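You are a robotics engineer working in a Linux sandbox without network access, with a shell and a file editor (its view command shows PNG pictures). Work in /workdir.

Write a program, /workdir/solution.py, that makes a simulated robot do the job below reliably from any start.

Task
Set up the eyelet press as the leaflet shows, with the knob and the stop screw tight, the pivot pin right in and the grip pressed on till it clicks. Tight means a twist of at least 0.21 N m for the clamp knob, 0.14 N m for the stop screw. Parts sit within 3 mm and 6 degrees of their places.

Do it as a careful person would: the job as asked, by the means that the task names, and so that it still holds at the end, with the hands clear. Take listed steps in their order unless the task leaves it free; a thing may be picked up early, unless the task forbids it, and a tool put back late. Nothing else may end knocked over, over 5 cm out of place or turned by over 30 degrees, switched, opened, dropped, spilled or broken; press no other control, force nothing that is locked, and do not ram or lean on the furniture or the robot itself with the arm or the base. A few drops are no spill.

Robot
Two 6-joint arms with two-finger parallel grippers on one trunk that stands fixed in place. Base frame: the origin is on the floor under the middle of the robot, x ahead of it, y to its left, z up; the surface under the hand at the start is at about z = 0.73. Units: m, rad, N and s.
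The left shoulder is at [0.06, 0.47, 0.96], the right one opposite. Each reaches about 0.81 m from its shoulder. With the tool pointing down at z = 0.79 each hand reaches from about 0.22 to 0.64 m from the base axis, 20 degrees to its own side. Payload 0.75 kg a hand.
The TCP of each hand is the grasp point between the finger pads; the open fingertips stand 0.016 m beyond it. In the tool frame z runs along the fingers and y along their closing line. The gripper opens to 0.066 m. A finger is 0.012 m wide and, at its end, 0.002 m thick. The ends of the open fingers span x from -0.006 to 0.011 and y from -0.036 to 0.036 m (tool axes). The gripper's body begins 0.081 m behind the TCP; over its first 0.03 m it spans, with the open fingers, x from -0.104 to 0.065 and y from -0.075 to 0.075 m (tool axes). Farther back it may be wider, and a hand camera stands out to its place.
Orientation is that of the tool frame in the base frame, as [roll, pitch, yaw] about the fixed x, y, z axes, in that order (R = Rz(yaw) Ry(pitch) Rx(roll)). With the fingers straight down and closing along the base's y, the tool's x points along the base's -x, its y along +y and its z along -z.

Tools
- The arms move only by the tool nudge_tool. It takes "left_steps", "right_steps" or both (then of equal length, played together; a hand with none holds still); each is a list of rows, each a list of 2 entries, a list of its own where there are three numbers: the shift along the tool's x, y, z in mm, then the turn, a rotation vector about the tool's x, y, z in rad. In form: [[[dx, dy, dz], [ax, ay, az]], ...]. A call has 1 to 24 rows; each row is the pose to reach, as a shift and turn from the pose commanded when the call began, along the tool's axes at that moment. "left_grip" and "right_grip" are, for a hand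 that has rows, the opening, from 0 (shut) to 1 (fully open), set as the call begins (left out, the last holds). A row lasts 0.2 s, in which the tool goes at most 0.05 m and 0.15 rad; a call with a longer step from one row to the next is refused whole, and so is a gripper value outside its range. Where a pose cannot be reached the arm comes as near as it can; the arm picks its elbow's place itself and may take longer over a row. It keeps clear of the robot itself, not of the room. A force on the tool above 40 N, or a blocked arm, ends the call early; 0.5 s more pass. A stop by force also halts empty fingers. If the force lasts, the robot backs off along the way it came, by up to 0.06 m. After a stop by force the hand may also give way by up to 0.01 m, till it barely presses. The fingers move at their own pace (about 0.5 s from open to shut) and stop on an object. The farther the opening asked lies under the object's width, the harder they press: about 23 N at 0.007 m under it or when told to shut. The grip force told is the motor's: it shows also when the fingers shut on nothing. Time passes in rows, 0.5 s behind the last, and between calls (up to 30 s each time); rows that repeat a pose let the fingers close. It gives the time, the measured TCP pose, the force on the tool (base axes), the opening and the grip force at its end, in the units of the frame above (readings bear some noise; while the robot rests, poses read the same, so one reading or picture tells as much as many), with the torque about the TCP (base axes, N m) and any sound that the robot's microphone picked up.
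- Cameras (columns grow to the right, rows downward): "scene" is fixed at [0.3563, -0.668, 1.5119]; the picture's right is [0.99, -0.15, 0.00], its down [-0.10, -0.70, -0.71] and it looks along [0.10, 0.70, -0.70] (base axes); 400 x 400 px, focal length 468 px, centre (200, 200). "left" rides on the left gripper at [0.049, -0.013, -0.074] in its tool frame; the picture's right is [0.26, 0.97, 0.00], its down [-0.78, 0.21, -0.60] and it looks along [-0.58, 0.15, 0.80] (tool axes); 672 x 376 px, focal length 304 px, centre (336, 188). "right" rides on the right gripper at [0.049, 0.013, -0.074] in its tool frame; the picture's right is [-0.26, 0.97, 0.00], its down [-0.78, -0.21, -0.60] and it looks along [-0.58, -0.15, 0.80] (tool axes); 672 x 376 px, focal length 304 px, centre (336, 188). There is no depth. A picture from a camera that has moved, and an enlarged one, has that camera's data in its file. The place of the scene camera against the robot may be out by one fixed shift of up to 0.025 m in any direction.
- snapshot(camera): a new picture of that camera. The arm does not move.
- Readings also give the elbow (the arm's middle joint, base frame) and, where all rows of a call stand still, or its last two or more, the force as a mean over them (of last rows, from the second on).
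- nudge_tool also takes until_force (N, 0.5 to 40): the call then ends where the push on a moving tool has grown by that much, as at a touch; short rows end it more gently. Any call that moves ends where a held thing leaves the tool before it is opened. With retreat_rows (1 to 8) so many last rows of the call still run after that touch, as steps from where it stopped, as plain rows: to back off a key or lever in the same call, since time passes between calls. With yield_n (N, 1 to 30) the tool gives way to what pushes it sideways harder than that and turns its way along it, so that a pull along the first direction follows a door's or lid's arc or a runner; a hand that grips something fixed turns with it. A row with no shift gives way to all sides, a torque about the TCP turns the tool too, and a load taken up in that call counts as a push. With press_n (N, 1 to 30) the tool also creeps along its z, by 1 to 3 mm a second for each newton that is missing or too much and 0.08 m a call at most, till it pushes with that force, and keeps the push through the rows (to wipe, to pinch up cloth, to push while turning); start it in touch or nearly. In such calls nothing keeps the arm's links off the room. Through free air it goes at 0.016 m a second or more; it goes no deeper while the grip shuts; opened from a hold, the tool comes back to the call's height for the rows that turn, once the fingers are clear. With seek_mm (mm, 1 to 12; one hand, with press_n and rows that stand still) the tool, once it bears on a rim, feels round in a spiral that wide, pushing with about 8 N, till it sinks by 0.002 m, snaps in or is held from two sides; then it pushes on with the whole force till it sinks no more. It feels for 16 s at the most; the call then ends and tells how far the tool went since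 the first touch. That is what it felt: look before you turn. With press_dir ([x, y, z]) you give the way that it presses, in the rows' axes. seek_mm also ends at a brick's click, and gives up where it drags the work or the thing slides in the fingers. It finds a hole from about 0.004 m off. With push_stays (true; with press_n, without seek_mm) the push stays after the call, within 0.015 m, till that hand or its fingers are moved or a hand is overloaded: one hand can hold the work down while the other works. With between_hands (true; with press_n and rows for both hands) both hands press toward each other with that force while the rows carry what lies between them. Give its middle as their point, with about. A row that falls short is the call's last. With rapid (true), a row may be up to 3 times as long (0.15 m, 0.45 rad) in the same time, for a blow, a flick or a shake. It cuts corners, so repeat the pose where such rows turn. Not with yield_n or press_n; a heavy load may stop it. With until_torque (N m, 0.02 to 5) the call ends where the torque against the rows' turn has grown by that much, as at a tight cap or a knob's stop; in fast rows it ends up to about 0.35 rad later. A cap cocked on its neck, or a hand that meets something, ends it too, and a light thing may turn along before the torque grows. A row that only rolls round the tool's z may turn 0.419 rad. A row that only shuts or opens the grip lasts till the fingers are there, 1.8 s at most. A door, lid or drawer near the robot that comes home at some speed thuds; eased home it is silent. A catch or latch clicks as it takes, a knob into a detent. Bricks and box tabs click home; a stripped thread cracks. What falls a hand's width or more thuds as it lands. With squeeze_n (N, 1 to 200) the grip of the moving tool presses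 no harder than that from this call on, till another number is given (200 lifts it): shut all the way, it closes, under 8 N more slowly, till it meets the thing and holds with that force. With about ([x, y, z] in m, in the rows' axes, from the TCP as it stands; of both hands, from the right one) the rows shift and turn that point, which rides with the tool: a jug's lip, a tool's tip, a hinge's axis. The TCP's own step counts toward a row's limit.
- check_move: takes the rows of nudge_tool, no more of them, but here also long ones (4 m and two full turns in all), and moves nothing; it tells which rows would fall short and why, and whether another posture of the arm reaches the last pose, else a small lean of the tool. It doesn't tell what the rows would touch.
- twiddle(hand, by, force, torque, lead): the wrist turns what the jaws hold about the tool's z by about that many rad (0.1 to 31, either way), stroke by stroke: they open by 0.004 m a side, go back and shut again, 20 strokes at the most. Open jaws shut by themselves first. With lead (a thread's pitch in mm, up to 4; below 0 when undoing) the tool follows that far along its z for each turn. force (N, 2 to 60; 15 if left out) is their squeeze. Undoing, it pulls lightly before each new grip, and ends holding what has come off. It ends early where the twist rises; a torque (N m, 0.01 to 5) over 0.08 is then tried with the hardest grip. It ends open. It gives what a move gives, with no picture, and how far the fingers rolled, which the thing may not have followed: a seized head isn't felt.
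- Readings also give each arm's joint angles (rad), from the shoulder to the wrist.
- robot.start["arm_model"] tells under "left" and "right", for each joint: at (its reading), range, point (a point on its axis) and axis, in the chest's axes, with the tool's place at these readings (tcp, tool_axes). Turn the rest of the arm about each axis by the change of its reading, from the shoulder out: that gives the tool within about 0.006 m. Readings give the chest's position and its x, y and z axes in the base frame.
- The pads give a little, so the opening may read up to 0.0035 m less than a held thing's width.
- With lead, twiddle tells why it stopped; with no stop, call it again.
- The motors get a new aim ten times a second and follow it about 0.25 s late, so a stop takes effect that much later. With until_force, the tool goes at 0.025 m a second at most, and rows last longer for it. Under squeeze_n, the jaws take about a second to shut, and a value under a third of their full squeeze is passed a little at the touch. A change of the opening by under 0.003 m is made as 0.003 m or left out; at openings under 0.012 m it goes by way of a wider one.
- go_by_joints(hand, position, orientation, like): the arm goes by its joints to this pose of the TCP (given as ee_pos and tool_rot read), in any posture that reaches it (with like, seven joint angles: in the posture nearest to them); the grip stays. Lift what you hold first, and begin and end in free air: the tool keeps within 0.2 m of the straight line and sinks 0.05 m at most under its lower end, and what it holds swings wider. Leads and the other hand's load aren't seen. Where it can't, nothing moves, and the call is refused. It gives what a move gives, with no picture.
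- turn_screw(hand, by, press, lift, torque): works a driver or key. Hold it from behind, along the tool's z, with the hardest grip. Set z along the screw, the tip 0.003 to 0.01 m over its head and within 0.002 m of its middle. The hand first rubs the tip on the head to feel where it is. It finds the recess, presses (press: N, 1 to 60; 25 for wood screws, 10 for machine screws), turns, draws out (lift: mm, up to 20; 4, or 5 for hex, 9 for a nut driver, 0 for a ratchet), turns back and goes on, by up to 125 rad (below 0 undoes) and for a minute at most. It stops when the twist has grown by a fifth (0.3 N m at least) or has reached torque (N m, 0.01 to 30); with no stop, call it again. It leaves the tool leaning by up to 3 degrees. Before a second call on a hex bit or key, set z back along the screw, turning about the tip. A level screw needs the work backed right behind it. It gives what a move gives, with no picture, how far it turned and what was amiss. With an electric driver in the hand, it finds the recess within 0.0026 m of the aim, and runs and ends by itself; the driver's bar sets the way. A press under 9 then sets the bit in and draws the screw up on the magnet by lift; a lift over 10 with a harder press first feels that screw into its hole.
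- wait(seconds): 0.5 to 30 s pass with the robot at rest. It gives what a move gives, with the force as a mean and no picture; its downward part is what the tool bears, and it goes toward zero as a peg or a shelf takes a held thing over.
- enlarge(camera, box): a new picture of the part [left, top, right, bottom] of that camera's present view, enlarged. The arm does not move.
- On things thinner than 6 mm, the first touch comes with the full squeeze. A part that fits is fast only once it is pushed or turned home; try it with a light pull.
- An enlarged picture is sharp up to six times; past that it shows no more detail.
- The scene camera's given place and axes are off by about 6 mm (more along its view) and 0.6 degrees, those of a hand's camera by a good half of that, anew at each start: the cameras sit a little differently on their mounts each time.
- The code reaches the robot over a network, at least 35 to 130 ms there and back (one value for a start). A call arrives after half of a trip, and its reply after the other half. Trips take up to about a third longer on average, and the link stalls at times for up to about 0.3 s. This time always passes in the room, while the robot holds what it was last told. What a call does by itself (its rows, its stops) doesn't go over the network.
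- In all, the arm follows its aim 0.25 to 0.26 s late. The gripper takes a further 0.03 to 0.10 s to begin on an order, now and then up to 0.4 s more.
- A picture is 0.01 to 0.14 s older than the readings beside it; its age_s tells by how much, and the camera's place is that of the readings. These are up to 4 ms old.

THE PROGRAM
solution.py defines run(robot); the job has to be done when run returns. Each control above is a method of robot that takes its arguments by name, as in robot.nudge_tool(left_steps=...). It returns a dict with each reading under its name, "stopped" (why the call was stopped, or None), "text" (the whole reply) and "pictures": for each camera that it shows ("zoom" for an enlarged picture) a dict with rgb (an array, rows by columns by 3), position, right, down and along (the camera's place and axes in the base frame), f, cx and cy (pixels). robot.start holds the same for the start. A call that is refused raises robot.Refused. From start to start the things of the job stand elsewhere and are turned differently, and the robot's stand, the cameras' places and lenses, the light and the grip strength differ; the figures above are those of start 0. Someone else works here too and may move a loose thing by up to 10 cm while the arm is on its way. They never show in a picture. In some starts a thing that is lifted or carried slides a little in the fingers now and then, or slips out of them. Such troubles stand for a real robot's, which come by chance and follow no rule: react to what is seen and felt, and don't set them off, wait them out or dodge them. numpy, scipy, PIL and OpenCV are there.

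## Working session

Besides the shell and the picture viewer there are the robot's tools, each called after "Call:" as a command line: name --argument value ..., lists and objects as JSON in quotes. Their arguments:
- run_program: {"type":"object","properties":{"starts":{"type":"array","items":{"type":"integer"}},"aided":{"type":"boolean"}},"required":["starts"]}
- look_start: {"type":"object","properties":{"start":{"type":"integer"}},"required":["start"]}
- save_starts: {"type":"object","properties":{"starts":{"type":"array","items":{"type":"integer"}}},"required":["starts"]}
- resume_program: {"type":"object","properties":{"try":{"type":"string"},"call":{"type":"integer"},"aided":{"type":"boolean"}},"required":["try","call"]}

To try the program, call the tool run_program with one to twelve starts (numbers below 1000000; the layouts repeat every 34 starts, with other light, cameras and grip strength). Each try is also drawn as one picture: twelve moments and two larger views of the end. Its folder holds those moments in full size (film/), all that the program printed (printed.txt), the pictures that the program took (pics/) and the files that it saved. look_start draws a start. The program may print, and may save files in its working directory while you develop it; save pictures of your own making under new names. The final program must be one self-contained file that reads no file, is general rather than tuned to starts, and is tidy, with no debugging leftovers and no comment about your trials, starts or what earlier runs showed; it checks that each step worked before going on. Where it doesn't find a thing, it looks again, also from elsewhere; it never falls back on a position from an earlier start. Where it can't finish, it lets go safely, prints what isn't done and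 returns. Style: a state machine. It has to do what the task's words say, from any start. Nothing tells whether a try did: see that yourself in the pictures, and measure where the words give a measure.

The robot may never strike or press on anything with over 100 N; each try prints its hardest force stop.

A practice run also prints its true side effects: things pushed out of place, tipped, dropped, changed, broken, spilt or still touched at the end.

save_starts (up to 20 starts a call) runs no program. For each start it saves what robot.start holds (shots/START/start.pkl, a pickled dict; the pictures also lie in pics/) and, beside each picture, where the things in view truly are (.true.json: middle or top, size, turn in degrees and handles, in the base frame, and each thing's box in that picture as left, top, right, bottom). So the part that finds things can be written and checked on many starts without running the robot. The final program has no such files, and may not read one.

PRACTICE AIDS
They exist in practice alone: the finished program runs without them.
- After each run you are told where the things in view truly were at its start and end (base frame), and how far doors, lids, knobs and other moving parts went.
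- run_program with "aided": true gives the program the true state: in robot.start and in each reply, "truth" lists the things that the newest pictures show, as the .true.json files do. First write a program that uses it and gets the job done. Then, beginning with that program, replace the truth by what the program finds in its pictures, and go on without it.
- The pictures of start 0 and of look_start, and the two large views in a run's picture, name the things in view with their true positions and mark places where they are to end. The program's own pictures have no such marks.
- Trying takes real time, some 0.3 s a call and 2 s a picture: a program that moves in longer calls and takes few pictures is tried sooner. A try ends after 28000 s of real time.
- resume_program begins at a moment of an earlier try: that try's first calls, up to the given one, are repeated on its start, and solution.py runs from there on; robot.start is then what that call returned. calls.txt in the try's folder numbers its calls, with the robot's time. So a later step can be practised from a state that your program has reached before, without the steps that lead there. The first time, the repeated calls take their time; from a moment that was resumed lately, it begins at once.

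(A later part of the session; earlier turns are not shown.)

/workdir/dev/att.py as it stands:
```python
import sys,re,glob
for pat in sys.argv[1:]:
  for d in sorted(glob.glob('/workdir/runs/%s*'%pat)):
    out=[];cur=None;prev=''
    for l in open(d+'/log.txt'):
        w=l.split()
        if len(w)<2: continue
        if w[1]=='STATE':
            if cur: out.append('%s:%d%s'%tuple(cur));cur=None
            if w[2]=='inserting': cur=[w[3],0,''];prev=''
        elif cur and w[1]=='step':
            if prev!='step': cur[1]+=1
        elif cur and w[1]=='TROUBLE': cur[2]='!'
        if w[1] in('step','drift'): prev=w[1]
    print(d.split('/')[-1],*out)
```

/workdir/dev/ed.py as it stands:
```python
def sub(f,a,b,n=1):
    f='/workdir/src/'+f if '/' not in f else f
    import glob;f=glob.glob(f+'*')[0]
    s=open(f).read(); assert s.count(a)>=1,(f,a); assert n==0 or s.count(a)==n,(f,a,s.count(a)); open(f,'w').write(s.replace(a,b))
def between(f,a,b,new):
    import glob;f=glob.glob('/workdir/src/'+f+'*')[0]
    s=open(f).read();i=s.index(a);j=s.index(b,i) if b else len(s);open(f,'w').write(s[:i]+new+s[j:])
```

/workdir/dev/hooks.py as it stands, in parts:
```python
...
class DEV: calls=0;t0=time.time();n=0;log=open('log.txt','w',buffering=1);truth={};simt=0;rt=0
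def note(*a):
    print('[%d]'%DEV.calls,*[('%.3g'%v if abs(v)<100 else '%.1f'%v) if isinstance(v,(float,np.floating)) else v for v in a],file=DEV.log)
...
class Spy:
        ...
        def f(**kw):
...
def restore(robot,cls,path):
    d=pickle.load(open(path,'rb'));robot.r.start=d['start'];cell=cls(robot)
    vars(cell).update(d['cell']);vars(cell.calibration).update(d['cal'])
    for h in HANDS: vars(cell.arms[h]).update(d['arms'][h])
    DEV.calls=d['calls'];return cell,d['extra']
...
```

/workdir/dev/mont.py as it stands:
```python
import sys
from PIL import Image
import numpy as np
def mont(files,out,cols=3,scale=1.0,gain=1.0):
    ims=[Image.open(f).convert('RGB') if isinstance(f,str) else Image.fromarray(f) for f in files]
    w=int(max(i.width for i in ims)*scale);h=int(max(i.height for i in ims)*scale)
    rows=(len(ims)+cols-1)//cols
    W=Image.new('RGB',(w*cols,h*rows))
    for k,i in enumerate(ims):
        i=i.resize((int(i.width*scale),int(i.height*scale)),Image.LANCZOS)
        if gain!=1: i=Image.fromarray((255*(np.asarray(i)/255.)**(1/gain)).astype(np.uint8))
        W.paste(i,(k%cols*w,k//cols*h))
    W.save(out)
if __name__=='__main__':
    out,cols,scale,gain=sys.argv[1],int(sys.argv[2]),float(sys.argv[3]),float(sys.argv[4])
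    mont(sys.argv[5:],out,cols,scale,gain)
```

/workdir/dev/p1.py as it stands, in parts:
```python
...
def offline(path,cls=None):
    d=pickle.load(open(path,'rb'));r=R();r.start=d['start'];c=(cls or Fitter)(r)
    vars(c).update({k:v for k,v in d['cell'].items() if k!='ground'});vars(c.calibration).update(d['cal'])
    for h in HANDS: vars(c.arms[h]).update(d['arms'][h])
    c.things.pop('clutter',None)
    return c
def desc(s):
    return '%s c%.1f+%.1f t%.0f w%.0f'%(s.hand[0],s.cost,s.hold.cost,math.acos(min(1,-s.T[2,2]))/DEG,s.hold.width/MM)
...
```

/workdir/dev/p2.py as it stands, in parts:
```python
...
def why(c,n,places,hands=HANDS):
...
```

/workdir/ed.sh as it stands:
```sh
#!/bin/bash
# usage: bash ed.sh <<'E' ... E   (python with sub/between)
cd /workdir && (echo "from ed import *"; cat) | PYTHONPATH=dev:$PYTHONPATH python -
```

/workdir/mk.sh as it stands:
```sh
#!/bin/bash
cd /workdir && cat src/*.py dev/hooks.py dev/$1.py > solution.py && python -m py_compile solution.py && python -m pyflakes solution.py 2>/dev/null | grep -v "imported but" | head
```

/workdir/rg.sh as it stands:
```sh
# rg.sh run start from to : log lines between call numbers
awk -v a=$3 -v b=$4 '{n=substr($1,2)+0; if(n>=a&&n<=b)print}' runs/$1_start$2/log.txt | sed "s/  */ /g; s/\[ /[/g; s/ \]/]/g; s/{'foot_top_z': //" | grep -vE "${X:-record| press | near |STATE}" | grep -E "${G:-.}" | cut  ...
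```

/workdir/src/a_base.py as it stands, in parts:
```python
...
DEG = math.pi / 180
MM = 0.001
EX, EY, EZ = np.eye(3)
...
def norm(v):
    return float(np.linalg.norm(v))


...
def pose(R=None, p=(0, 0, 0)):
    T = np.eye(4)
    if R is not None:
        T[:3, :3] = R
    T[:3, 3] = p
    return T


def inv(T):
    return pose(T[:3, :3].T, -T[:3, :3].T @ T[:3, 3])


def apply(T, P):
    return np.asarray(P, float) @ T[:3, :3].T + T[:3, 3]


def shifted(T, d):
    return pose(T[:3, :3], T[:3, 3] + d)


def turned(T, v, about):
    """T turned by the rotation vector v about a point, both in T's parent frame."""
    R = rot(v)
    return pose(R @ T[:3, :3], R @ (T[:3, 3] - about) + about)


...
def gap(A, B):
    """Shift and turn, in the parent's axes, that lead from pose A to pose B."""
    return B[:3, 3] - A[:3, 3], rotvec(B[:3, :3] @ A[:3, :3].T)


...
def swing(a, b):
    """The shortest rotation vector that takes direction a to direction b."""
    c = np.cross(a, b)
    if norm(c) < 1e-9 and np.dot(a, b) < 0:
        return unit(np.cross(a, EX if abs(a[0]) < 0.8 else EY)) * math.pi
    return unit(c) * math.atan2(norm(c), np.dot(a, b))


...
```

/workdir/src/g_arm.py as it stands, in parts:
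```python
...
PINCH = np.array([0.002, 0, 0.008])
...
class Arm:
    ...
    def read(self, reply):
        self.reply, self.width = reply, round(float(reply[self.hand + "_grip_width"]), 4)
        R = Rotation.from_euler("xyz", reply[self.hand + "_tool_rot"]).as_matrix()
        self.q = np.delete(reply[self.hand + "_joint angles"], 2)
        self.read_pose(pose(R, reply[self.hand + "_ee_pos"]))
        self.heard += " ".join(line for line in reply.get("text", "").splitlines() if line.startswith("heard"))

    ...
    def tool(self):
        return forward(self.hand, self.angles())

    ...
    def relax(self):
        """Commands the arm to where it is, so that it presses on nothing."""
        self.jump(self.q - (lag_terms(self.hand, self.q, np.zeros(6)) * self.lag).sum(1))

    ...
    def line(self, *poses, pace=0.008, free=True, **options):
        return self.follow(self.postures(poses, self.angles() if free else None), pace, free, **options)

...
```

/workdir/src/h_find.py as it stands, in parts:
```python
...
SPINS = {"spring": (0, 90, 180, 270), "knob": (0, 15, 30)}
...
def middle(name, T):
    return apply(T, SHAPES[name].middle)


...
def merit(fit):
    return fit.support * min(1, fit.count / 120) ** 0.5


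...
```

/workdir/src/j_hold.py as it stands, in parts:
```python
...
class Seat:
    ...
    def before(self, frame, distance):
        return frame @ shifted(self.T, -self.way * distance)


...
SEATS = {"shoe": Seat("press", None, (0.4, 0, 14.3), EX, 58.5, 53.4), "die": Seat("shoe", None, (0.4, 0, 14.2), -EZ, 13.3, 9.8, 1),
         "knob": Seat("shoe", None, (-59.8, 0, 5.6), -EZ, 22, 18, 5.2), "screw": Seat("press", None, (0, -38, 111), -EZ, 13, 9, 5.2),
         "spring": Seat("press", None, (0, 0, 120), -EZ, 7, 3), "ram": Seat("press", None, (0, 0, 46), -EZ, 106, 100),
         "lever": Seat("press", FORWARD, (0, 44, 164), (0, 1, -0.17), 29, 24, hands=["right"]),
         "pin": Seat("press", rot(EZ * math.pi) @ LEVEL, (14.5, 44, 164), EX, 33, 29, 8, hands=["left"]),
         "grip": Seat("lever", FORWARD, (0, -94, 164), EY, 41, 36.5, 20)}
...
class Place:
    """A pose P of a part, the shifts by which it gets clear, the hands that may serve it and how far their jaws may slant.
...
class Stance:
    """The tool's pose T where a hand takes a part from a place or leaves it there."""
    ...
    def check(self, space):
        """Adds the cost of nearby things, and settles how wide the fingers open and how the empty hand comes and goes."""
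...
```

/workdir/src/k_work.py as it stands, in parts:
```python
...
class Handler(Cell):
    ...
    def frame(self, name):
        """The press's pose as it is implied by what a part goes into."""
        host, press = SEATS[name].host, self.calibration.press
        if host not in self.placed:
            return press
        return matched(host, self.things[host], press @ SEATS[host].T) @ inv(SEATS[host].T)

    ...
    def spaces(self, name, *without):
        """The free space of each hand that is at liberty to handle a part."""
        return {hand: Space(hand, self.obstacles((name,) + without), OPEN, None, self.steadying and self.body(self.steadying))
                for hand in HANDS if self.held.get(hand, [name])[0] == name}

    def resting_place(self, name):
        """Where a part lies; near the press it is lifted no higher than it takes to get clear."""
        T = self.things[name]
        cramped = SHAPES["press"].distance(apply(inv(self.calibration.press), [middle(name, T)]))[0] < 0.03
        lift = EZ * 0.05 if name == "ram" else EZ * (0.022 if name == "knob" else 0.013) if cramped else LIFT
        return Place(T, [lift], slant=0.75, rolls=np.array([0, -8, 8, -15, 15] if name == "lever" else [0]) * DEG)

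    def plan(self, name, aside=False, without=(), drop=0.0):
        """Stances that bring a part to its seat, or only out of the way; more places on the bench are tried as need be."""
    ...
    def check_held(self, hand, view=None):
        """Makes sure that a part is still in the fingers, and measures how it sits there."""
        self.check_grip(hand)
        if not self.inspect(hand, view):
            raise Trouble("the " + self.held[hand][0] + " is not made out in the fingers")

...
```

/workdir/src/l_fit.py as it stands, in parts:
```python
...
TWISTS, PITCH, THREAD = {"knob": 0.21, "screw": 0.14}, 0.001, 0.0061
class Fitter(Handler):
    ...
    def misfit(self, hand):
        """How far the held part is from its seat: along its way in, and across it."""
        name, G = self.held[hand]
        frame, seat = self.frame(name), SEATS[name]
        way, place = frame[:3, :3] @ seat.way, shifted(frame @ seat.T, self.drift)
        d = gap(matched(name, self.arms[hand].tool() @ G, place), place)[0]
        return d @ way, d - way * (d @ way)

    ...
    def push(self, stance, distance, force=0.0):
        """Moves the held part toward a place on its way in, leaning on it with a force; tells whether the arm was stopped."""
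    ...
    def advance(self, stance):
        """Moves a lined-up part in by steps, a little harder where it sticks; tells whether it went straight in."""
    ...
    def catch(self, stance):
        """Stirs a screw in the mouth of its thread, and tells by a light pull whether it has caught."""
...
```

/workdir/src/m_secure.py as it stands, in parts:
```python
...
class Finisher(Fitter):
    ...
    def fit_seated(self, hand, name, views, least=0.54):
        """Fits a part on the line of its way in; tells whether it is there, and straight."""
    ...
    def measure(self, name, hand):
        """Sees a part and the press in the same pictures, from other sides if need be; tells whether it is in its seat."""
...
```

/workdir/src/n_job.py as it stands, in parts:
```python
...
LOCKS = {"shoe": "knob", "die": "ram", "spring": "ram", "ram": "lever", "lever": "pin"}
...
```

```bash
cd /workdir && python dev/att.py 033 | cut -c1-220 | head -40; X="record| press | near " bash rg.sh 033 11 726 744 | head -40
```

```text
033_start11 shoe:1 die:0! die:1 knob:2 screw:1 spring:1 ram:2 lever:2 pin:4 grip:1
033_start17 shoe:1 die:0!
033_start2 shoe:1 die:4 knob:10! knob:10! knob:10! knob:10! knob:10! knob:10! knob:10! knob:10! knob:10! knob:10!
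033_start8 shoe:0! shoe:0! shoe:1 die:7 knob:10! knob:10! knob:10! knob:10! knob:10! knob:10! knob:9
[728] seated lever 0.803 237 [0.01 -0.01 0.04] [-0.29 -0.04 -1.31] 0.958
[728] seated grip 0.764 494 [0.55 -1.7 -0.82] [1.24 0.16 0.92] 0.962
[728] TRUE grip [-0.03 -121.81 162.71] yaw 11 tilt 91 
[728] STATE choosing grip
[728] STATE choosing grip
[728] STATE checking shoe
[731] seated shoe 0.802 430 [0.1 -0.5 -0.36] [0.12 0.04 -0.] 0.81
[731] TRUE shoe [-34.48 5.69 18.71] yaw -81 tilt 0 
[731] STATE choosing shoe
[731] STATE checking die
[735] seated shoe 0.83 268 [-0.16 -0.46 0.3] [0.24 0.04 -0.] 0.841
[735] seated die 0.772 414 [0.1 0.04 0.34] [-0.19 -0.1 -0.] 0.809
[735] TRUE die [-0.7 5.97 25.7] yaw 37 tilt 0 
[735] STATE choosing die
[735] STATE checking knob
[738] seated shoe 0.855 440 [0.41 -0.51 -0.42] [0.12 -0.1 0.] 0.824
[738] seated knob 0.757 426 [-0.12 0.52 0.45] [0.04 -0.03 0.] 0.963
[738] TRUE knob [-61.47 4.95 24.68] yaw 146.0 tilt 0 
[738] STATE choosing knob
[738] STATE checking screw
[741] seated screw 0.726 228 [-0.49 -0.8 -0.82] [-2.77 1. 0.] 0.777
[741] TRUE screw [-0.11 -31.52 127.59] yaw -166.0 tilt 0 
[741] STATE choosing screw
[741] STATE checking spring
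[744] seated spring 0.629 362 [0.06 -0.2 8.79] [0.12 1.2 -0.] 0.331
[744] TRUE spring [-0.72 4.92 132.49] yaw 49 tilt 0 
[744] TROUBLE the spring is not right in 
[744] STATE recovering spring
[744] STATE choosing spring
[744] STATE fetching spring
[744] PLAN spring 
[744] TROUBLE there is no way to handle the spring 
[744] STATE recovering spring
[744] STATE choosing spring
[744] STATE fetching spring
[744] PLAN spring 
[744] TROUBLE there is no way to handle the spring 
[744] STATE recovering spring
[744] STATE choosing spring
[744] STATE fetching spring
```

```bash
cd /workdir && X="record| press |STATE|try" bash rg.sh 033 2 180 330 | cut -c1-130 | head -120
```

```text
[182] step 5.3 0 10 [1.33 -0.32 -0.]
[183] step 5.3 4 9.9 [1.84 -0.19 0.]
[185] inspect die 0.819 293 [0. 0. -0.05] [0.01 0.03 -0.02] 20.4
[185] near right shoe 0.885 168 [-1.03 -0.61 0.8] [0.59 0.15 0.22]
[185] near right die 0.773 316 [0.03 0.01 -0.] [0.62 0.16 0.19]
[185] drift [-0.66 -0.7 0.73] off [3.84 -0.97 0.]
[190] near left shoe 0.796 219 [-1.67 -0.24 1.] [1.95 0.67 0.63]
[190] near left die 0.801 133 [0.59 -0.01 -0.09] [2.08 0.79 0.66]
[190] drift [-1.1 -0.8 0.75] off [4.18 -0.79 0.]
[194] step 5.3 0 9.55 [0.55 1.06 0.]
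[195] step 5.3 4 9.31 [1.25 1.11 0.]
[197] inspect die 0.798 308 [0.06 -0.14 0.59] [-0. 4.62 -0.04] 20.4
[197] near right shoe 0.899 171 [0.56 -0.01 0.38] [0.63 0.15 0.21]
[197] near right die 0.757 327 [0.17 -0.04 -0.04] [0.63 0.16 0.19]
[197] drift [-1.1 -0.19 0.79] off [1.71 0.82 0.]
[199] near left shoe 0.765 221 [-1.15 0.46 0.98] [2.01 0.7 0.65]
[199] near left die 0.778 130 [1.06 -0.78 -0.24] [2.09 0.79 0.68]
[199] drift [-0.7 0.08 0.66] off [1.23 0.59 0.]
[203] step 5.3 0 9.02 [0.06 0.16 0.]
[204] step 5.3 4 8.16 [0.28 -0.64 -0.]
[206] inspect die 0.789 306 [0.02 -0.02 -0.16] [-0.09 0.28 0.16] 20.4
[206] near right shoe 0.884 179 [0.63 -0.31 0.46] [0.72 0.17 0.18]
[206] near right die 0.753 328 [0.06 -0.02 -0.01] [0.63 0.17 0.15]
[206] drift [-0.42 -0.17 0.62] off [-1.27 -0.47 0.]
[208] near left shoe 0.791 163 [-0.9 0.37 0.88] [3.21 0.94 0.94]
[208] near left die 0 0 [-0. -0. 0.] [100. 100. 100.]
[208] drift [-0.42 -0.17 0.62] off [-1.31 -0.46 0.]
[209] step 5.3 0 5.89 [-0.76 -0.24 -0.]
[210] step -1 0 0.311 [0.09 -0.03 -0.]
[220] seated shoe 0.906 337 [-0.28 0.02 0.1] [0.04 0.09 -0.] 0.894
[220] seated die 0.783 407 [0.07 0.39 0.48] [-0.36 0.01 0.] 0.866
[220] TRUE die [3.39 -2.73 25.55] yaw -135.0 tilt 0 
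[220] PLAN knob l c2.3+11.3 t40 | l c0.8+11.3 t40 | l c1.1+1.4 t40 | l c0.6+1.4 t50
[224] MOVED knob by [2.52 -96.28 -4.] tilt 90 67 since 223
[225] TROUBLE the knob is not where it was 
[229] seated shoe 0.882 378 [0.18 0.06 -0.11] [-0.06 -0.02 0.] 0.635
[229] TRUE shoe [-29.23 -3.6 18.51] yaw -79 tilt 0 
[237] PLAN knob l c1.6+2.9 t33 | l c0.3+2.9 t10 | r c0.8+1.4 t40 | r c0.5+1.4 t50
[246] at part [5.88 -2.66 3.57]
[247] MOVED knob by [-2.16 -0.6 0.] tilt 67 67 since 246
[247] gripped knob 26.6 31.1
[249] inspect knob 0.716 302 [0.11 0.68 -0.34] [0.3 0.52 1.82] 26.6
[249] PLAN knob l c1.8+0.0 t10 | r c0.8+1.4 t40 | r c0.5+1.4 t50
[252] inspect knob 0.743 300 [0.04 -0.04 -0.07] [0.02 -0.18 0.07] 26.6
[256] MOVED knob by [5.29 1. 0.] tilt 89 90 since 255
[258] PLAN knob r c0.8+1.4 t40 | r c0.5+1.4 t50
[267] at part [0.59 -0.34 0.32]
[268] gripped knob 26.3 31
[270] inspect knob 0.851 223 [-0.02 0.1 -0.37] [0.15 0.42 0.17] 26.3
[270] PLAN knob r c0.5+0.0 t50
[274] inspect knob 0.79 222 [0.11 -0.09 -0.19] [0.13 -0.13 0.15] 26.3
[276] inspect knob 0.815 221 [0.03 0.07 -0.1] [-0.13 -0.12 -0.16] 26.3
[276] near right shoe 0.79 164 [0.13 -0.04 1.14] [0.2 0.12 0.77]
[276] near right knob 0.798 317 [-0.01 -0. 0.] [0.28 0.22 0.53]
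[276] drift [0.23 -0.04 0.63] off [-1.09 -0.57 0.]
[280] step 13.5 0 17.1 [0.39 0.01 0.]
[281] step 13.5 4 6.82 [-1.48 0.14 -0.]
[282] step 8.35 0 5.93 [-0.86 0.15 -0.]
[283] step 3.2 0 5.74 [-0.24 0.16 -0.]
[285] step 11.1 0 10.1 [-1.13 -0.31 0.]
[286] inspect knob 0.802 224 [-0.03 -0.12 0.23] [0.26 0.37 0.31] 26.3
[288] inspect knob 0.797 222 [0.01 0.07 -0.16] [-0.11 -0.23 -0.13] 26.3
[288] near right shoe 0.776 175 [-0.42 0.03 1.29] [0.2 0.12 0.74]
[288] near right knob 0.786 317 [-0.02 -0.01 0.] [0.28 0.22 0.53]
[288] drift [-0.56 0.03 0.91] off [-2.3 -1.26 0.]
[292] near left shoe 0.773 309 [-0.66 -0.14 0.32] [0.99 1.96 0.65]
[292] near left knob 0.791 235 [0.47 0.01 -0.09] [0.78 1.28 0.37]
[292] drift [-0.91 -0.04 0.53] off [-1.9 -1.29 0.]
[294] step 13.5 0 16.6 [1.45 0.95 -0.]
[295] step 13.5 4 6.57 [-0.21 0.22 -0.]
[296] step 8.35 0 6.67 [-0.25 0.17 -0.]
[297] step 3.2 0 6.47 [0.14 0.06 -0.]
[299] MOVED shoe by [-2.16 -0.6 0.] tilt 0 0 since 298
[299] step 11.1 0 9.2 [-2.17 -1.07 0.]
[300] inspect knob 0.791 224 [-0.26 -0.02 0.77] [0.05 0.28 0.06] 26.3
[302] inspect knob 0.802 223 [-0.03 0.04 -0.07] [-0.07 -0.16 -0.09] 26.3
[302] near right shoe 0.812 170 [-1.84 -0.99 1.08] [0.2 0.12 0.74]
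[302] near right knob 0.778 316 [-0. 0.01 -0.] [0.28 0.22 0.53]
[302] drift [-1.68 -0.73 0.49] off [-1.52 -1.16 0.]
[304] near left shoe 0.757 313 [-2.19 -0.68 0.36] [1.09 2.19 0.72]
[304] near left knob 0.799 250 [0.49 0.32 0.07] [0.76 1.25 0.35]
[304] drift [-2.29 -0.87 0.41] off [-0.9 -1.04 0.]
[305] step 13.5 0 14.3 [-0.88 0.13 -0.]
[306] step 8.35 0 8.9 [0.61 0.97 -0.]
[307] MOVED shoe by [2.16 0.6 0.] tilt 0 0 since 306
[307] MOVED die by [0.79 -1.17 5.] tilt 0 12 since 306
[307] step 3.2 0 5.94 [1.81 0.85 -0.]
[309] step 11.1 0 11.3 [0.18 0.27 -0.]
[310] inspect knob 0.8 221 [0.04 -0.01 0.46] [-0.05 0.21 -0.05] 26.3
[311] MOVED die by [-0.38 -1.96 1.] tilt 12 18 since 310
[312] inspect knob 0.82 223 [-0.01 0.01 -0.1] [-0.01 -0.27 -0.01] 26.3
[312] near right shoe 0.821 162 [-1.16 -0.51 0.83] [0.19 0.12 0.78]
[312] near right knob 0.805 314 [0.01 0.01 -0.04] [0.28 0.22 0.53]
[312] drift [-1.42 -0.42 0.47] off [-0.61 0.03 0.]
[314] near left shoe 0.774 313 [-1.62 -0.54 0.29] [1.07 2.13 0.71]
[314] near left knob 0.805 248 [0.35 0.12 0.04] [0.77 1.25 0.36]
[314] drift [-1.77 -0.49 0.36] off [-0.25 0.09 0.]
[315] step 13.5 0 14.2 [-0.56 -0.43 0.]
[316] step 8.35 0 9.46 [0.85 0.71 -0.]
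[317] step 3.2 0 6.16 [1.16 0.51 -0.]
[319] step 11.1 0 11.2 [0.95 0.46 -0.]
[320] inspect knob 0.787 220 [-0.01 -0.04 0.08] [0.08 -0.22 0.1] 26.3
[322] inspect knob 0.824 220 [-0.02 0.03 0.01] [-0.08 -0.06 -0.1] 26.3
[322] near right shoe 0.79 164 [-0.64 -0.23 0.97] [0.2 0.12 0.75]
[322] near right knob 0.807 314 [0.02 -0. -0.03] [0.28 0.22 0.53]
[322] drift [-0.98 -0.25 0.49] off [-1.15 -0.62 0.]
[324] near left shoe 0.781 311 [-1.05 -0.34 0.24] [1.11 2.21 0.73]
[324] near left knob 0.795 246 [0.42 -0.03 0.18] [0.77 1.25 0.36]
[324] drift [-1.27 -0.28 0.19] off [-0.86 -0.6 0.]
[328] step 13.5 0 13.9 [-0.95 0.08 -0.]
[329] MOVED die by [2.16 0.6 0.] tilt 18 15 since 328
[329] step 8.35 0 7.9 [0.5 0.55 -0.]
[330] step 3.2 0 6.42 [0.49 -0.08 0.]
```

```bash
cd /workdir && G="step|inspect knob|seated knob|MOVED" bash rg.sh 033 11 235 300 | cut -c1-100 | head -30; echo; G="step|inspect screw|seated screw|MOVED" bash rg.sh 033 11 340 400 | cut -c1-100 | head -14; echo; G="step|seated|MOVED|TROUB" bash rg.sh 033 8 225 330 | cut -c1-100 | head -44
```

```text
[245] inspect knob 0.786 235 [0.63 0.61 0.11] [-0.14 -0.09 -0.17] 26.7
[250] inspect knob 0.696 235 [0.16 -0.07 -0.14] [-0.08 0.06 -0.09] 26.7
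[252] inspect knob 0.714 235 [-0.03 0.02 -0.05] [-0.05 -0.13 -0.05] 26.7
[256] step 13.5 0 13 [-0.24 0.94 -0.]
[257] step 8.35 0 8.34 [0.01 0.06 -0.]
[258] step 3.2 0 5.83 [-0.48 -0.38 0.]
[260] step 11.1 0 11.3 [-0.11 -0.64 0.]
[261] inspect knob 0.702 235 [-0.04 0.08 -0.07] [-0.15 -0.23 -0.18] 26.7
[263] inspect knob 0.701 237 [0.03 -0.07 -0.1] [0.08 -0.09 0.1] 26.7
[271] step 13.5 0 13.7 [-0.18 -0.92 0.]
[272] step 8.35 0 6.76 [-0.42 -0.13 0.]
[273] step 3.2 0 6.68 [-0.01 -0.21 0.]
[275] step 11.1 0 6.59 [-0.14 0.31 -0.]
[276] inspect knob 0.71 236 [-0.16 0.04 -0.04] [-0.05 0.06 -0.06] 26.7
[277] step 6.1 0 6.71 [0.27 -0.05 -0.]
[286] seated knob 0.688 477 [0.09 -0.18 6.35] [0.26 -0.15 -0.] 0.91


[225] step 5.3 4 10.1 [-0.3 -0.08 0.]
[231] step 5.3 0 10.4 [-0.29 -0.47 -0.]
[232] step 5.3 4 10.3 [0.29 -0.36 -0.]
[237] step 5.3 0 5.68 [-1. 0.86 0.]
[238] step -1 0 2.2 [-0.28 -0.67 -0.]
[246] seated shoe 0.773 403 [-0.06 0.27 -0.1] [-0.22 0.04 0.] 0.746
[246] seated die 0.717 352 [0.21 -0.19 0.76] [0.33 -0.17 0.] 0.802
[249] MOVED knob by [44.12 29.63 0.] tilt 90 90 since 248
[250] TROUBLE the knob is not where it was 
[254] seated shoe 0.841 395 [0.65 -0.12 -0.19] [0.08 -0.04 0.] 0.604
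[275] MOVED knob by [-2.11 -0.73 0.] tilt 90 90 since 274
[288] step 13.5 0 14.5 [0.01 -0.95 -0.]
[289] step 8.35 0 10.3 [0.25 -0.63 -0.]
[290] step 3.2 0 7.89 [0.45 -0.31 0.]
[291] step 3.2 4 7.91 [0.71 -0.25 0.]
[299] step 13.5 0 14.9 [-0.5 -0.92 -0.]
[300] step 8.35 0 8.85 [-0.07 -0.48 -0.]
[301] step 3.2 0 8.46 [0.34 -0.46 -0.]
[302] step 3.2 4 8.49 [0.83 -0.71 -0.]
[310] step 13.5 0 11.9 [-0.22 0.12 -0.]
[311] step 8.35 0 6.61 [0.19 0.42 0.]
[312] step 3.2 0 6.52 [0.36 0.24 0.]
[314] step 11.1 0 9.02 [-0.29 1.32 0.]
[322] step 13.5 0 18.6 [2.58 -0.2 0.]
[323] step 13.5 4 18.5 [3.36 -0.79 0.]
```

```bash
cd /workdir && grep -n -B1 -A12 "^def press_shape\|^def shoe_shape" src/c_models.py | cut -c1-200 | head -60; grep -n '"knob"\|"screw"\|"die"' src/c_models.py | cut -c1-260
```

```text
6-
7:def press_shape():
8-    """Origin on the bench under the ram; x is the way the shoe slides in, y points to the column."""
9-    s = Shape(1.5)
10-    w, front, back, r, top = 45.0, -50.0, 110.0, V(10.39), 14.0
11-    tw, tip, tr = V(27.05), V(-81.97), V(8.43)
12-    plate = (arc(r - w, front + r, r, 180, 270) + arc(w - r, front + r, r, 270, 360)
13-             + arc(w - r, back - r, r, 0, 90) + arc(r - w, back - r, r, 90, 180))
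14-    tongue = [(-w, tw)] + arc(tip + tr, tw - tr, tr, 90, 180) + arc(tip + tr, tr - tw, tr, 180, 270) + [(-w, -tw)]
15-    s.bevel = V(0.0521)
16-    s.prism(plate + tongue, V(0.2636), top, solid=False)
17-    s.slab(plate, -2, top)
18-    s.slab(tongue + [(0, 0)], -2, top)
19-    s.hole(V(3.24), top, at(V(-59.93), 0))
--
176-
177:def shoe_shape():
178-    """Origin under the die's hole; x is the way it slides in."""
179-    s = Shape(0.8)
180-    w, nose, cut, top = V(14.88), V(19.93), V(2.82), V(9.53)
181-    tail = nose - 106
182-    s.prism([(tail, -w), (nose - cut, -w), (nose, cut - w), (nose, w - cut), (nose - cut, w), (tail, w)], 0, top)
183-    s.hole(V(6.38), top)
184-    s.hole(V(3.63), top, at(V(-60.02), 0))
185-    return s.done()
186-
187-
188-def rack_shape():
189-    s = Shape(1.5)
224:SHAPES = {"press": press_shape(), "rack": rack_shape(), "rest": rest_shape(), "shoe": shoe_shape(), "die": die_shape(),
225:          "knob": knob_shape(), "screw": screw_shape(), "spring": spring_shape(), "ram": ram_shape(),
```

```bash
cd /workdir && cat > dev/t12.py <<'E'
def run(robot):
    robot=Spy(robot);now=robot.start
    c,_=restore(robot,Job,'/workdir/runs/033_start2/state_end.pkl');DEV.cell=c;DEV.calls=283
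    for a in c.arms.values(): a.read(now)
    h='right';a=c.arms[h];a.opening=a.told=0;a.relax()
    T0=a.tool();P=apply(T0,PINCH);R=c.calibration.press[:3,:3]
    def st(tag):
        d,w=gap(T0,a.tool());note(tag,'d',(apply(a.tool(),PINCH)-P)@R/MM,'w',w/DEG,'F',np.array(a.reply[h+'_ft_force'])@R,a.width/MM)
    def go(ang,z,**k): a.line(shifted(turned(T0,EZ*ang*DEG,P),EZ*z*MM),free=False,pace=0.004,**k)
    st('start')
    for prev,ang in ((0,0),(0,-4),(-4,-12),(-12,-25),(-25,-12),(-12,-3),(-3,4),(4,12),(12,0)):
        go(prev,-1.5);go(ang,-1.5);st('down %d'%ang);go(ang,5);st('   PULL')
E
./mk.sh t12
```

```text
(no output)
```

Call:
resume_program --try "033_start2" --call 283 --aided true

```text
start 2: the program crashed; ended at 617 s after 13 calls; force stops 1, the hardest at 40 N; side effects: ep knob is still touched; picture: runs/034_start2/film.png
truly, at the start (base frame, m): die shoe middle [0.395, 0.303, 0.735], turned 63.0 degrees; eyelet die middle [0.383, -0.019, 0.742], turned -58.0 degrees; return spring middle [0.363, 0.175, 0.743], turned -22.0 degrees; press ram middle [0.552, 0.246, 0.797], turned -79.0 degrees; press lever middle [0.532, -0.195, 0.762], turned 171.0 degrees; pivot pin middle [0.441, -0.177, 0.755], turned -64.0 degrees; clamp knob middle [0.624, 0.227, 0.744], turned 103.0 degrees; stop screw middle [0.509, 0.218, 0.753], turned -23.0 degrees; lever grip middle [0.49, -0.27, 0.759], turned -65.0 degrees; tooling rack middle [0.496, 0.207, 0.752], turned -79.0 degrees; lever rest middle [0.497, -0.216, 0.742], turned -64.0 degrees; rewind button middle [0.425, 0.488, 0.747], turned -79.0 degrees
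truly, at the end (base frame, m): die shoe middle [0.552, -0.042, 0.749], turned -79.0 degrees; eyelet die middle [0.584, -0.035, 0.756], turned -136.0 degrees; return spring middle [0.363, 0.175, 0.743], turned -22.0 degrees; press ram middle [0.552, 0.246, 0.797], turned -79.0 degrees; press lever middle [0.532, -0.195, 0.762], turned 171.0 degrees; pivot pin middle [0.441, -0.177, 0.755], turned -64.0 degrees; clamp knob middle [0.526, -0.047, 0.761], turned -125.0 degrees; stop screw middle [0.509, 0.218, 0.753], turned -23.0 degrees; lever grip middle [0.49, -0.27, 0.759], turned -65.0 degrees; lever rest middle [0.497, -0.216, 0.742], turned -64.0 degrees; tooling rack middle [0.496, 0.207, 0.752], turned -79.0 degrees; button spring middle [0.415, 0.54, 0.745], turned -79.0 degrees; eyelet press leaflet middle [0.84, 0.164, 0.863], turned -69.0 degrees; rewind button middle [0.425, 0.488, 0.747], turned -79.0 degrees; spring drum middle [0.472, 0.552, 0.746], turned -79.0 degrees; small parts board middle [0.45, 0.519, 0.741], turned -79.0 degrees
Traceback (most recent call last):
  File "solution.py", line 2738, in run
    go(prev,-1.5);go(ang,-1.5);st('down %d'%ang);go(ang,5);st('   PULL')
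                  ~~^^^^^^^^^^
  File "solution.py", line 2735, in go
    def go(ang,z,**k): a.line(shifted(turned(T0,EZ*ang*DEG,P),EZ*z*MM),free=False,pace=0.004,**k)
                       ~~~~~~^^^^^^^^^^^^^^^^^^^^^^^^^^^^^^^^^^^^^^^^^^^^^^^^^^^^^^^^^^^^^^^^^^^^
  File "solution.py", line 1140, in line
    return self.follow(self.postures(poses, self.angles() if free else None), pace, free, **options)
                       ~~~~~~~~~~~~~^^^^^^^^^^^^^^^^^^^^^^^^^^^^^^^^^^^^^^^^
  File "solution.py", line 1134, in postures
    raise Trouble("the " + self.hand + " arm cannot follow a line")
<run_path>.Trouble: the right arm cannot follow a line
```

```bash
cd /workdir && bash rg.sh 034 2 0 999
```

```text
[284] start d [0. 0. 0.] w [0. 0. 0.] F [10.93 14.56 -3.2] 26.3
[286] down 0 d [0.02 -0.05 -0.08] w [-0.11 -0.15 0.02] F [-7.22 -6.12 6.4] 26.3
[287] MOVED knob by [-0.19 -0.98 6.] tilt 0 0 since 286
[287] PULL d [-0.96 0.02 5.65] w [-0.18 0.01 0.08] F [9.33 9.06 -7.6] 26.3
[288] MOVED knob by [0.19 0.98 -6.] tilt 0 0 since 287
[289] down -4 d [-0.26 0.44 0.67] w [-0.09 -0.07 -4.13] F [-14.77 -17.98 6.3] 26.3
[290] PULL d [-0.49 0.53 0.86] w [0.08 0.12 -4.17] F [23.8 22.41 -14.7] 26.3
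[293] down -12 d [-0.28 0.46 0.39] w [0.02 -0.04 -11.13] F [3.7 2.22 2.1] 26.3
[294] STOPPED nudge_tool stopped in row 6 (right hand): the force on the tool passed its limit at 40 N (the readings are from after the stop); the com
[295] PULL d [-0.38 0.62 0.52] w [0.19 0.41 -11.38] F [-7.29 -11.1 -1.1] 26.3
```

```bash
cd /workdir && bash ed.sh <<'E'
between('l_','    def catch(self, stance):','    def insert(self, stance):','''    def catch(self, stance):
        """Gives a screw a short turn in the mouth of its thread; gives the stance after it if a light pull shows that it has caught."""
        hand, space = stance.hand, self.spaces(self.held[stance.hand][0])[stance.hand]
        for angle in (24, 16, 10, 5):
            after = Stance(hand, stance.hold, turned(stance.T, -EZ * angle * DEG, stance.place.P[:3, 3]), stance.place)
            if after.cost < math.inf:
                after.check(space)
            if after.cost < stance.cost + 4:
                break
        else:
            after.opening, after.back = stance.opening, stance.back
        self.push(after, THREAD - 0.0018)
        height = self.misfit(hand)[0]
        self.push(after, height + 0.0036)
        self.check_held(hand)
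        if self.misfit(hand)[0] > height + 0.0014:
            return None
        self.push(after, height)
        return after

''')
sub('l_','''"""Lines a held part up by sight and moves it in; where it meets the rim, it is drawn back and lined up anew."""''','''"""Lines a held part up by sight and moves it in, anew whenever it meets the rim; gives the stance in which it ends."""''')
sub('l_','''            if self.advance(stance) and (name not in TWISTS or self.catch(stance)):
                return
''','''            if self.advance(stance) and (after := self.catch(stance) if name in TWISTS else stance):
                return after
''')
sub('n_','        self.insert(self.stances[self.part])','        self.stances[self.part] = self.insert(self.stances[self.part])')
sub('n_','''        if not self.measure(name, self.hand):
            if LOCKS.get(name) in self.placed or name in self.secured - {"shoe", "pin"}:
''','''        locked = LOCKS.get(name) in self.placed
        if not self.measure(name, self.hand, 0.0022 if locked else math.inf):
            if locked or name in self.secured - {"shoe", "pin"}:
''')
sub('m_','''    def fit_seated(self, hand, name, views, least=0.54):
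        """Fits a part on the line of its way in; tells whether it is there, and straight."""''','''    def fit_seated(self, hand, name, views, least, within=math.inf):
        """Fits a part on the line of its way in; tells whether it is there, straight and within so much of its seat."""''')
sub('m_','for d in distances for a in SPINS.get(name, (0,))]','for d in distances if d < within for a in SPINS.get(name, (0,))]')
sub('m_','''        there = merit(fit) > least and astray < 0.003 and norm(swing(start[:3, 2], fit.T[:3, 2])) < 6 * DEG''','''        straight = astray < 0.003 and norm(swing(start[:3, 2], fit.T[:3, 2])) < 6 * DEG
        there = merit(fit) > least and straight and -off @ seat.way < within''')
sub('m_','    def measure(self, name, hand):','    def measure(self, name, hand, within):')
sub('m_','if framed and self.fit_seated(eye, name, views):','if framed and self.fit_seated(eye, name, views, 0.54, within):')
E
grep -n "between" dev/ed.py | head -3; grep -c "def insert" src/l_fit.py
./mk.sh t10; cat dev/p1.py dev/p2.py | cut -c1-250; cat src/e_plan.py | sed -n 1,110p
```

```text
5:def between(f,a,b,new):
1
from util import *
def note(*a): pass
class R: pass
def offline(path,cls=None):
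    d=pickle.load(open(path,'rb'));r=R();r.start=d['start'];c=(cls or Fitter)(r)
    vars(c).update({k:v for k,v in d['cell'].items() if k!='ground'});vars(c.calibration).update(d['cal'])
    for h in HANDS: vars(c.arms[h]).update(d['arms'][h])
    c.things.pop('clutter',None)
    return c
def desc(s):
    return '%s c%.1f+%.1f t%.0f w%.0f'%(s.hand[0],s.cost,s.hold.cost,math.acos(min(1,-s.T[2,2]))/DEG,s.hold.width/MM)
if __name__=='__main__':
  for path in sys.argv[1:]:
    c=offline(path+'/state_sur.pkl');print(path[-12:],c.calibration.press[:2,3],round(heading(c.calibration.press[:3,0])/DEG))
    for n in 'shoe die knob screw spring ram pin lever grip'.split():
        t=time.time();ch=c.plan(n)
        if len(ch)!=2 or max(s.cost+s.hold.cost for s in ch)>float(os.environ.get('C',0)): print('  ',n,'%.0fs'%(time.time()-t),' | '.join(desc(s) for s in ch))
        c.things[n]=c.calibration.press@SEATS[n].T;c.fitted.append(n)
from p1 import *
import collections
def why(c,n,places,hands=HANDS):
    names={id(v):k for k,v in SHAPES.items()}
    for h in hands:
        sp=Space(h,c.obstacles((n,)),OPEN);cnt=collections.Counter()
        for pl in places:
          for H in holds(n):
            for A in alike(n,pl.P):
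                T=A@inv(H.G)
                if T[2,2]>(.2 if pl.seated else -.3) or abs(T[2,1])>pl.slant: continue
                s=Stance(h,H,T,pl);w=round(H.width/MM)
                if s.q is None: cnt[w,'far']+=1;continue
                if s.cost==math.inf: cnt[w,'q3' if s.q[2]<.5 else 'q5' if abs(s.q[4])<.25 else 'lim%d'%np.argmax(np.maximum(EASY_LOW-s.q,s.q-EASY_HIGH))]+=1;continue
                if sp.crowding(s.q,H.width+.007)==math.inf:
                    B,r=body_balls(h,s.q,H.width+.007);g={'bench':(B[:,2]-r).min()-BENCH_Z,'stand':(off_stand(B)-r).min()-.005}
                    for sh,back,_ in sp.obstacles: g[names[id(sh)]]=(sh.distance(apply(back,B))-r).min()
                    cnt[w,min(g,key=g.get)]+=1;continue
                s.check(sp);cnt[w,'ok' if s.cost<math.inf else 'passage']+=1
        print('     ',n,h,dict(cnt))


# ---------------------------------------------------------------- planning

BENCH_Z = 0.73
STAND_X, STAND_Z = 0.18, 0.835
STAND = (boxes_shape((-200, STAND_X / MM, -600, 600, 0, STAND_Z / MM)), UPRIGHT)
EASY_LOW = np.array([-2.9, -1.6, 0.45, -2.93, 0.2, -2.9])
EASY_HIGH = np.array([2.9, 1.19, 2.95, 2.93, 2.08, 2.9])
LEVERS = np.array([0.5, 0.55, 0.45, 0.28, 0.3, 0.28])
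CAMERA = {"left": pose(rot(np.array([-31.15, -23.99, 72.43]) * DEG), (0.0478, -0.0132, -0.0745)),
          "right": pose(rot(np.array([-25.67, -33.39, 100.78]) * DEG), (0.0483, 0.0124, -0.0753))}


@lru_cache(maxsize=64)
def hand_balls(hand, width_mm):
    """Rows (x, y, z, radius) in the tool's axes that cover the gripper."""
    balls = []
    for z in (16.5, 13, 9, 4, -2, -9, -17, -27, -38, -50, -62, -75):
        back, front = np.interp(z, (-75, -51, 16.5), (-24, -27, -3.3)), np.interp(z, (-75, -50, -38, 16.5), (22, 27, 18, 7))
        inner, outer = 0.09 * (16.5 - z), np.interp(z, (-60, -41, -26, 16.5), (27.5, 25.5, 20, 1.6))
        for x in np.linspace(back, front, 3 if z > -5 else 5):
            balls += [(x, side * (width_mm / 2 + y), z, np.clip((2 - z) / 11, 0, 3.5)) for y in (inner, outer) for side in (1, -1)]
    balls += [(x * (19 if abs(y) < 50 else 9), y, -94, 15) for x in (-1, 1) for y in range(-63, 64, 18)]
    balls += [(-10, 0, z, 33) for z in (-122, -145, -170)] + [(0, 0, -198, 36), (-48, 0, -127, 17)]
    balls += [(x, y, z, 13) for x, z in ((-98, -108), (-103, -119), (-86, -115), (-73, -126)) for y in (-12, 0, 12)]
    balls += [(53, 14 * SIDE[hand], -83, 14), (36, 12 * SIDE[hand], -90, 9), (-31, 0, -96, 12)]
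    return np.array(balls) * MM


def body_balls(hand, q, width, held=None):
    """Centres and radii of the balls that cover an arm, and what it holds, at the joint angles q."""
    points, _, T = joint_frames(hand, q)
    balls = hand_balls(hand, round(width / MM))
    if held is not None:
        balls = np.vstack([balls, np.c_[held, np.zeros(len(held))]])
    limbs = np.vstack([np.linspace(points[2], points[4], 9)[1:], np.linspace(points[1], points[2], 6)[2:]])
    return np.vstack([apply(T, balls[:, :3]), limbs]), np.r_[balls[:, 3], np.full(len(limbs), 0.04)]


def off_stand(P):
    """Distance of an arm's balls from the robot's stand and, but for the upper arm's, from the feet of the arms."""
    feet = np.maximum(np.hypot(P[:, 0] - 0.06, np.abs(P[:, 1]) - 0.47) - 0.075, P[:, 2] - 0.97)
    feet[-4:] = 1
    return np.minimum(np.maximum(P[:, 0] - STAND_X, P[:, 2] - STAND_Z), feet)


def strain(q, slack=0.0):
    """A cost that grows as a posture nears the ends of the arm's range."""
    if not comfortable(q, slack):
        return math.inf
    excess = np.maximum([q[1] - 1, 0.95 - q[2], q[2] - 2.6, 0.6 - q[4], q[4] - 1.8, abs(q[3]) - 2.2, abs(q[5]) - 2.5], 0)
    return 8 * excess @ excess + 0.3 * q[3] ** 2 + 0.05 * q[5] ** 2


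def comfortable(q, slack=0.0):
    """Whether a posture keeps off the joint limits, the stretched elbow and the straight wrist."""
    return q is not None and (q > EASY_LOW + slack).all() and (q < EASY_HIGH - slack).all()


class Space:
    """The free space of one arm: obstacles are (shape, pose) pairs, rival is the other arm's balls."""

    def __init__(self, hand, obstacles, width, held=None, rival=None):
        self.hand, self.width, self.held, self.rival = hand, width, held, rival
        self.obstacles = [(shape, inv(T), apply(T, shape.middle)) for shape, T in obstacles]

    def room(self, q, width=None):
        """The smallest gap between the arm and anything else."""
        P, r = body_balls(self.hand, q, self.width if width is None else width, self.held)
        least = min((P[:, 2] - r).min() - BENCH_Z, (off_stand(P) - r).min(), 0.06)
        for shape, back, middle in self.obstacles:
            near = np.linalg.norm(P - middle, axis=1) - r < shape.radius + max(least, 0)
            if near.any():
                least = min(least, (shape.distance(apply(back, P[near])) - r[near]).min())
        if self.rival is not None:
            least = min(least, (cdist(P, self.rival[0]) - r[:, None] - self.rival[1]).min() - 0.008)
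        return least

    def crowding(self, q, width, least=0.001):
        """A cost that grows as the arm nears other things; infinite where it would touch one."""
        P, r = body_balls(self.hand, q, width)
        gaps = [P[:, 2] - r - BENCH_Z, off_stand(P) - r - 0.005]
        if min(g.min() for g in gaps) < least:
            return math.inf
        for shape, back, middle in self.obstacles:
            near = np.linalg.norm(P - middle, axis=1) - r < shape.radius + 0.012
            if near.any():
                gaps.append(np.ones(len(P)))
                gaps[-1][near] = shape.distance(apply(back, P[near])) - r[near]
        if self.rival is not None:
            gaps.append((cdist(P, self.rival[0]) - self.rival[1]).min(1) - r - 0.008)
        gaps = np.array(gaps)
        gaps = np.r_[gaps[:, r < 0.005].min(1), gaps[:, r >= 0.005].min(1) / 2]
        return np.exp(-gaps / 0.0025).sum() * 4 if gaps.min() > least else math.inf

    def passable(self, a, b, margin):
        n = int(np.abs((b - a) * [0.6, 0.6, 0.5, 0.2, 0.25, 0.12]).sum() / 0.015) + 2
        order = sorted(range(1, n), key=lambda i: -(i & -i))
        return all(self.room(a + (b - a) * i / n) > margin for i in order)

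    def raised(self, q, height):
        """A posture above q, drawn toward the shoulder as far as the arm's length demands."""
        T = forward(self.hand, q)
        inward = unit((SHOULDER[self.hand] - T[:3, 3]) * [1, 1, 0])
        for draw in (0, 0.04, 0.08, 0.15):
            above = inverse(self.hand, shifted(T, EZ * height + inward * draw))
            if comfortable(above) and np.abs(above - q).max() < 1.5:
                return above
        return q - [0, 2 * height, 0, 0, 0, 0]
```

```bash
cd /workdir && cat > dev/p17.py <<'E'
from p2 import *
for s in (17,8):
    c=offline('runs/033_start%d/state_end.pkl'%s,Job);T=c.things['die'];B=inv(c.calibration.press)
    print(s,'die',middle('die',B@T)/MM,'axis',(B@T)[:3,2],'leaflet',(B@c.things['leaflet'])[:3,3]/MM,c.placed,c.held.keys())
    why(c,'die',[c.resting_place('die')])
    seat=SEATS['die'];f=c.frame('die');out=f[:3,:3]@seat.way*(seat.release-seat.entry)
    why(c,'die',[Place(seat.before(f,seat.release),[out],slant=2,seated=True)])
    if s==17:
        for k in range(5):
            c.things['backdrop']=c.things['backdrop']@pose(None,(0.025,0,-0.012));print(k,[desc(x) for x in c.plan('die')])
E
python dev/p17.py 2>&1 | cut -c1-330; ls runs/033_start17/dbg | sed -n '/^013[0-6]/p' | head; ls runs/033_start17/film | head -3
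```

```text
17 die [168.53 374.02  10.07] axis [-0.83 -0.22  0.51] leaflet [196.21  -0.08  -0.37] {'shoe'} dict_keys([])
      die left {(22, 'far'): 49, (22, 'q3'): 23, (22, 'lim1'): 93, (22, 'backdrop'): 999, (22, 'q5'): 24, (22, 'bench'): 52, (22, 'lim5'): 153, (22, 'lim3'): 47, (22, 'ram'): 167, (22, 'rack'): 1}
      die right {(22, 'far'): 1608}
      die left {(22, 'bench'): 255, (22, 'lim1'): 273, (22, 'far'): 724, (22, 'q3'): 61, (22, 'lim3'): 42, (22, 'stand'): 98, (22, 'spring'): 31, (22, 'press'): 1443, (22, 'screw'): 2, (22, 'shoe'): 96, (22, 'q5'): 27, (22, 'lim5'): 245, (22, 'passage'): 12, (22, 'ok'): 3}
      die right {(22, 'far'): 2499, (22, 'lim1'): 213, (22, 'lim3'): 30, (22, 'bench'): 69, (22, 'q3'): 64, (22, 'stand'): 24, (22, 'spring'): 31, (22, 'rest'): 31, (22, 'shoe'): 92, (22, 'q5'): 24, (22, 'press'): 165, (22, 'lim5'): 49, (22, 'pin'): 8, (22, 'passage'): 9, (22, 'ok'): 4}
0 []
1 ['l c1.3+2.1 t0 w22', 'l c4.1+2.1 t60 w22']
2 ['l c1.2+2.1 t0 w22', 'l c4.1+2.1 t60 w22']
3 ['l c1.2+2.1 t0 w22', 'l c4.1+2.1 t60 w22']
4 ['l c1.2+2.1 t0 w22', 'l c4.1+2.1 t60 w22']
8 die [  34.36 -104.69    9.55] axis [ 0.59 -0.64  0.49] leaflet [202.91  20.47  -0.99] {'shoe', 'knob'} dict_keys([])
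      die left {(22, 'lim1'): 110, (22, 'q5'): 24, (22, 'q3'): 30, (22, 'far'): 1108}
      die right {(22, 'far'): 910, (22, 'lim1'): 47, (22, 'bench'): 31, (22, 'press'): 74, (22, 'knob'): 2, (22, 'rest'): 119, (22, 'q5'): 24, (22, 'lim5'): 42, (22, 'pin'): 21, (22, 'q3'): 2}
      die left {(22, 'far'): 2070, (22, 'lim1'): 281, (22, 'lim3'): 24, (22, 'bench'): 130, (22, 'q3'): 64, (22, 'press'): 562, (22, 'q5'): 24, (22, 'knob'): 42, (22, 'shoe'): 27, (22, 'lim5'): 83, (22, 'passage'): 5}
      die right {(22, 'lim1'): 270, (22, 'far'): 2354, (22, 'lim3'): 30, (22, 'q3'): 50, (22, 'bench'): 111, (22, 'rest'): 4, (22, 'press'): 239, (22, 'shoe'): 82, (22, 'knob'): 74, (22, 'q5'): 25, (22, 'lim5'): 59, (22, 'pin'): 1, (22, 'passage'): 9, (22, 'ok'): 4}
0130_036_die_try.jpg
0131_037_die_try.jpg
0132_038_die_try.jpg
0133_039_die_try.jpg
0134_040_die_try.jpg
0136_041_die_conf.jpg
00_0s.png
01_27s.png
02_50s.png
```

```bash
cd /workdir && rm -f pics/m*.png; python dev/mont.py pics/m1.png 2 1.0 1.2 runs/033_start17/film/$(ls runs/033_start17/film | sed -n 12p) runs/033_start8/film/$(ls runs/033_start8/film | sed -n 12p); python - <<'E'
import json,glob,numpy as np,sys
sys.path.insert(0,'dev')
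from PIL import Image
print(Image.open('/workdir/pics/m1.png').size)
E
```

```text
(1280, 400)
```

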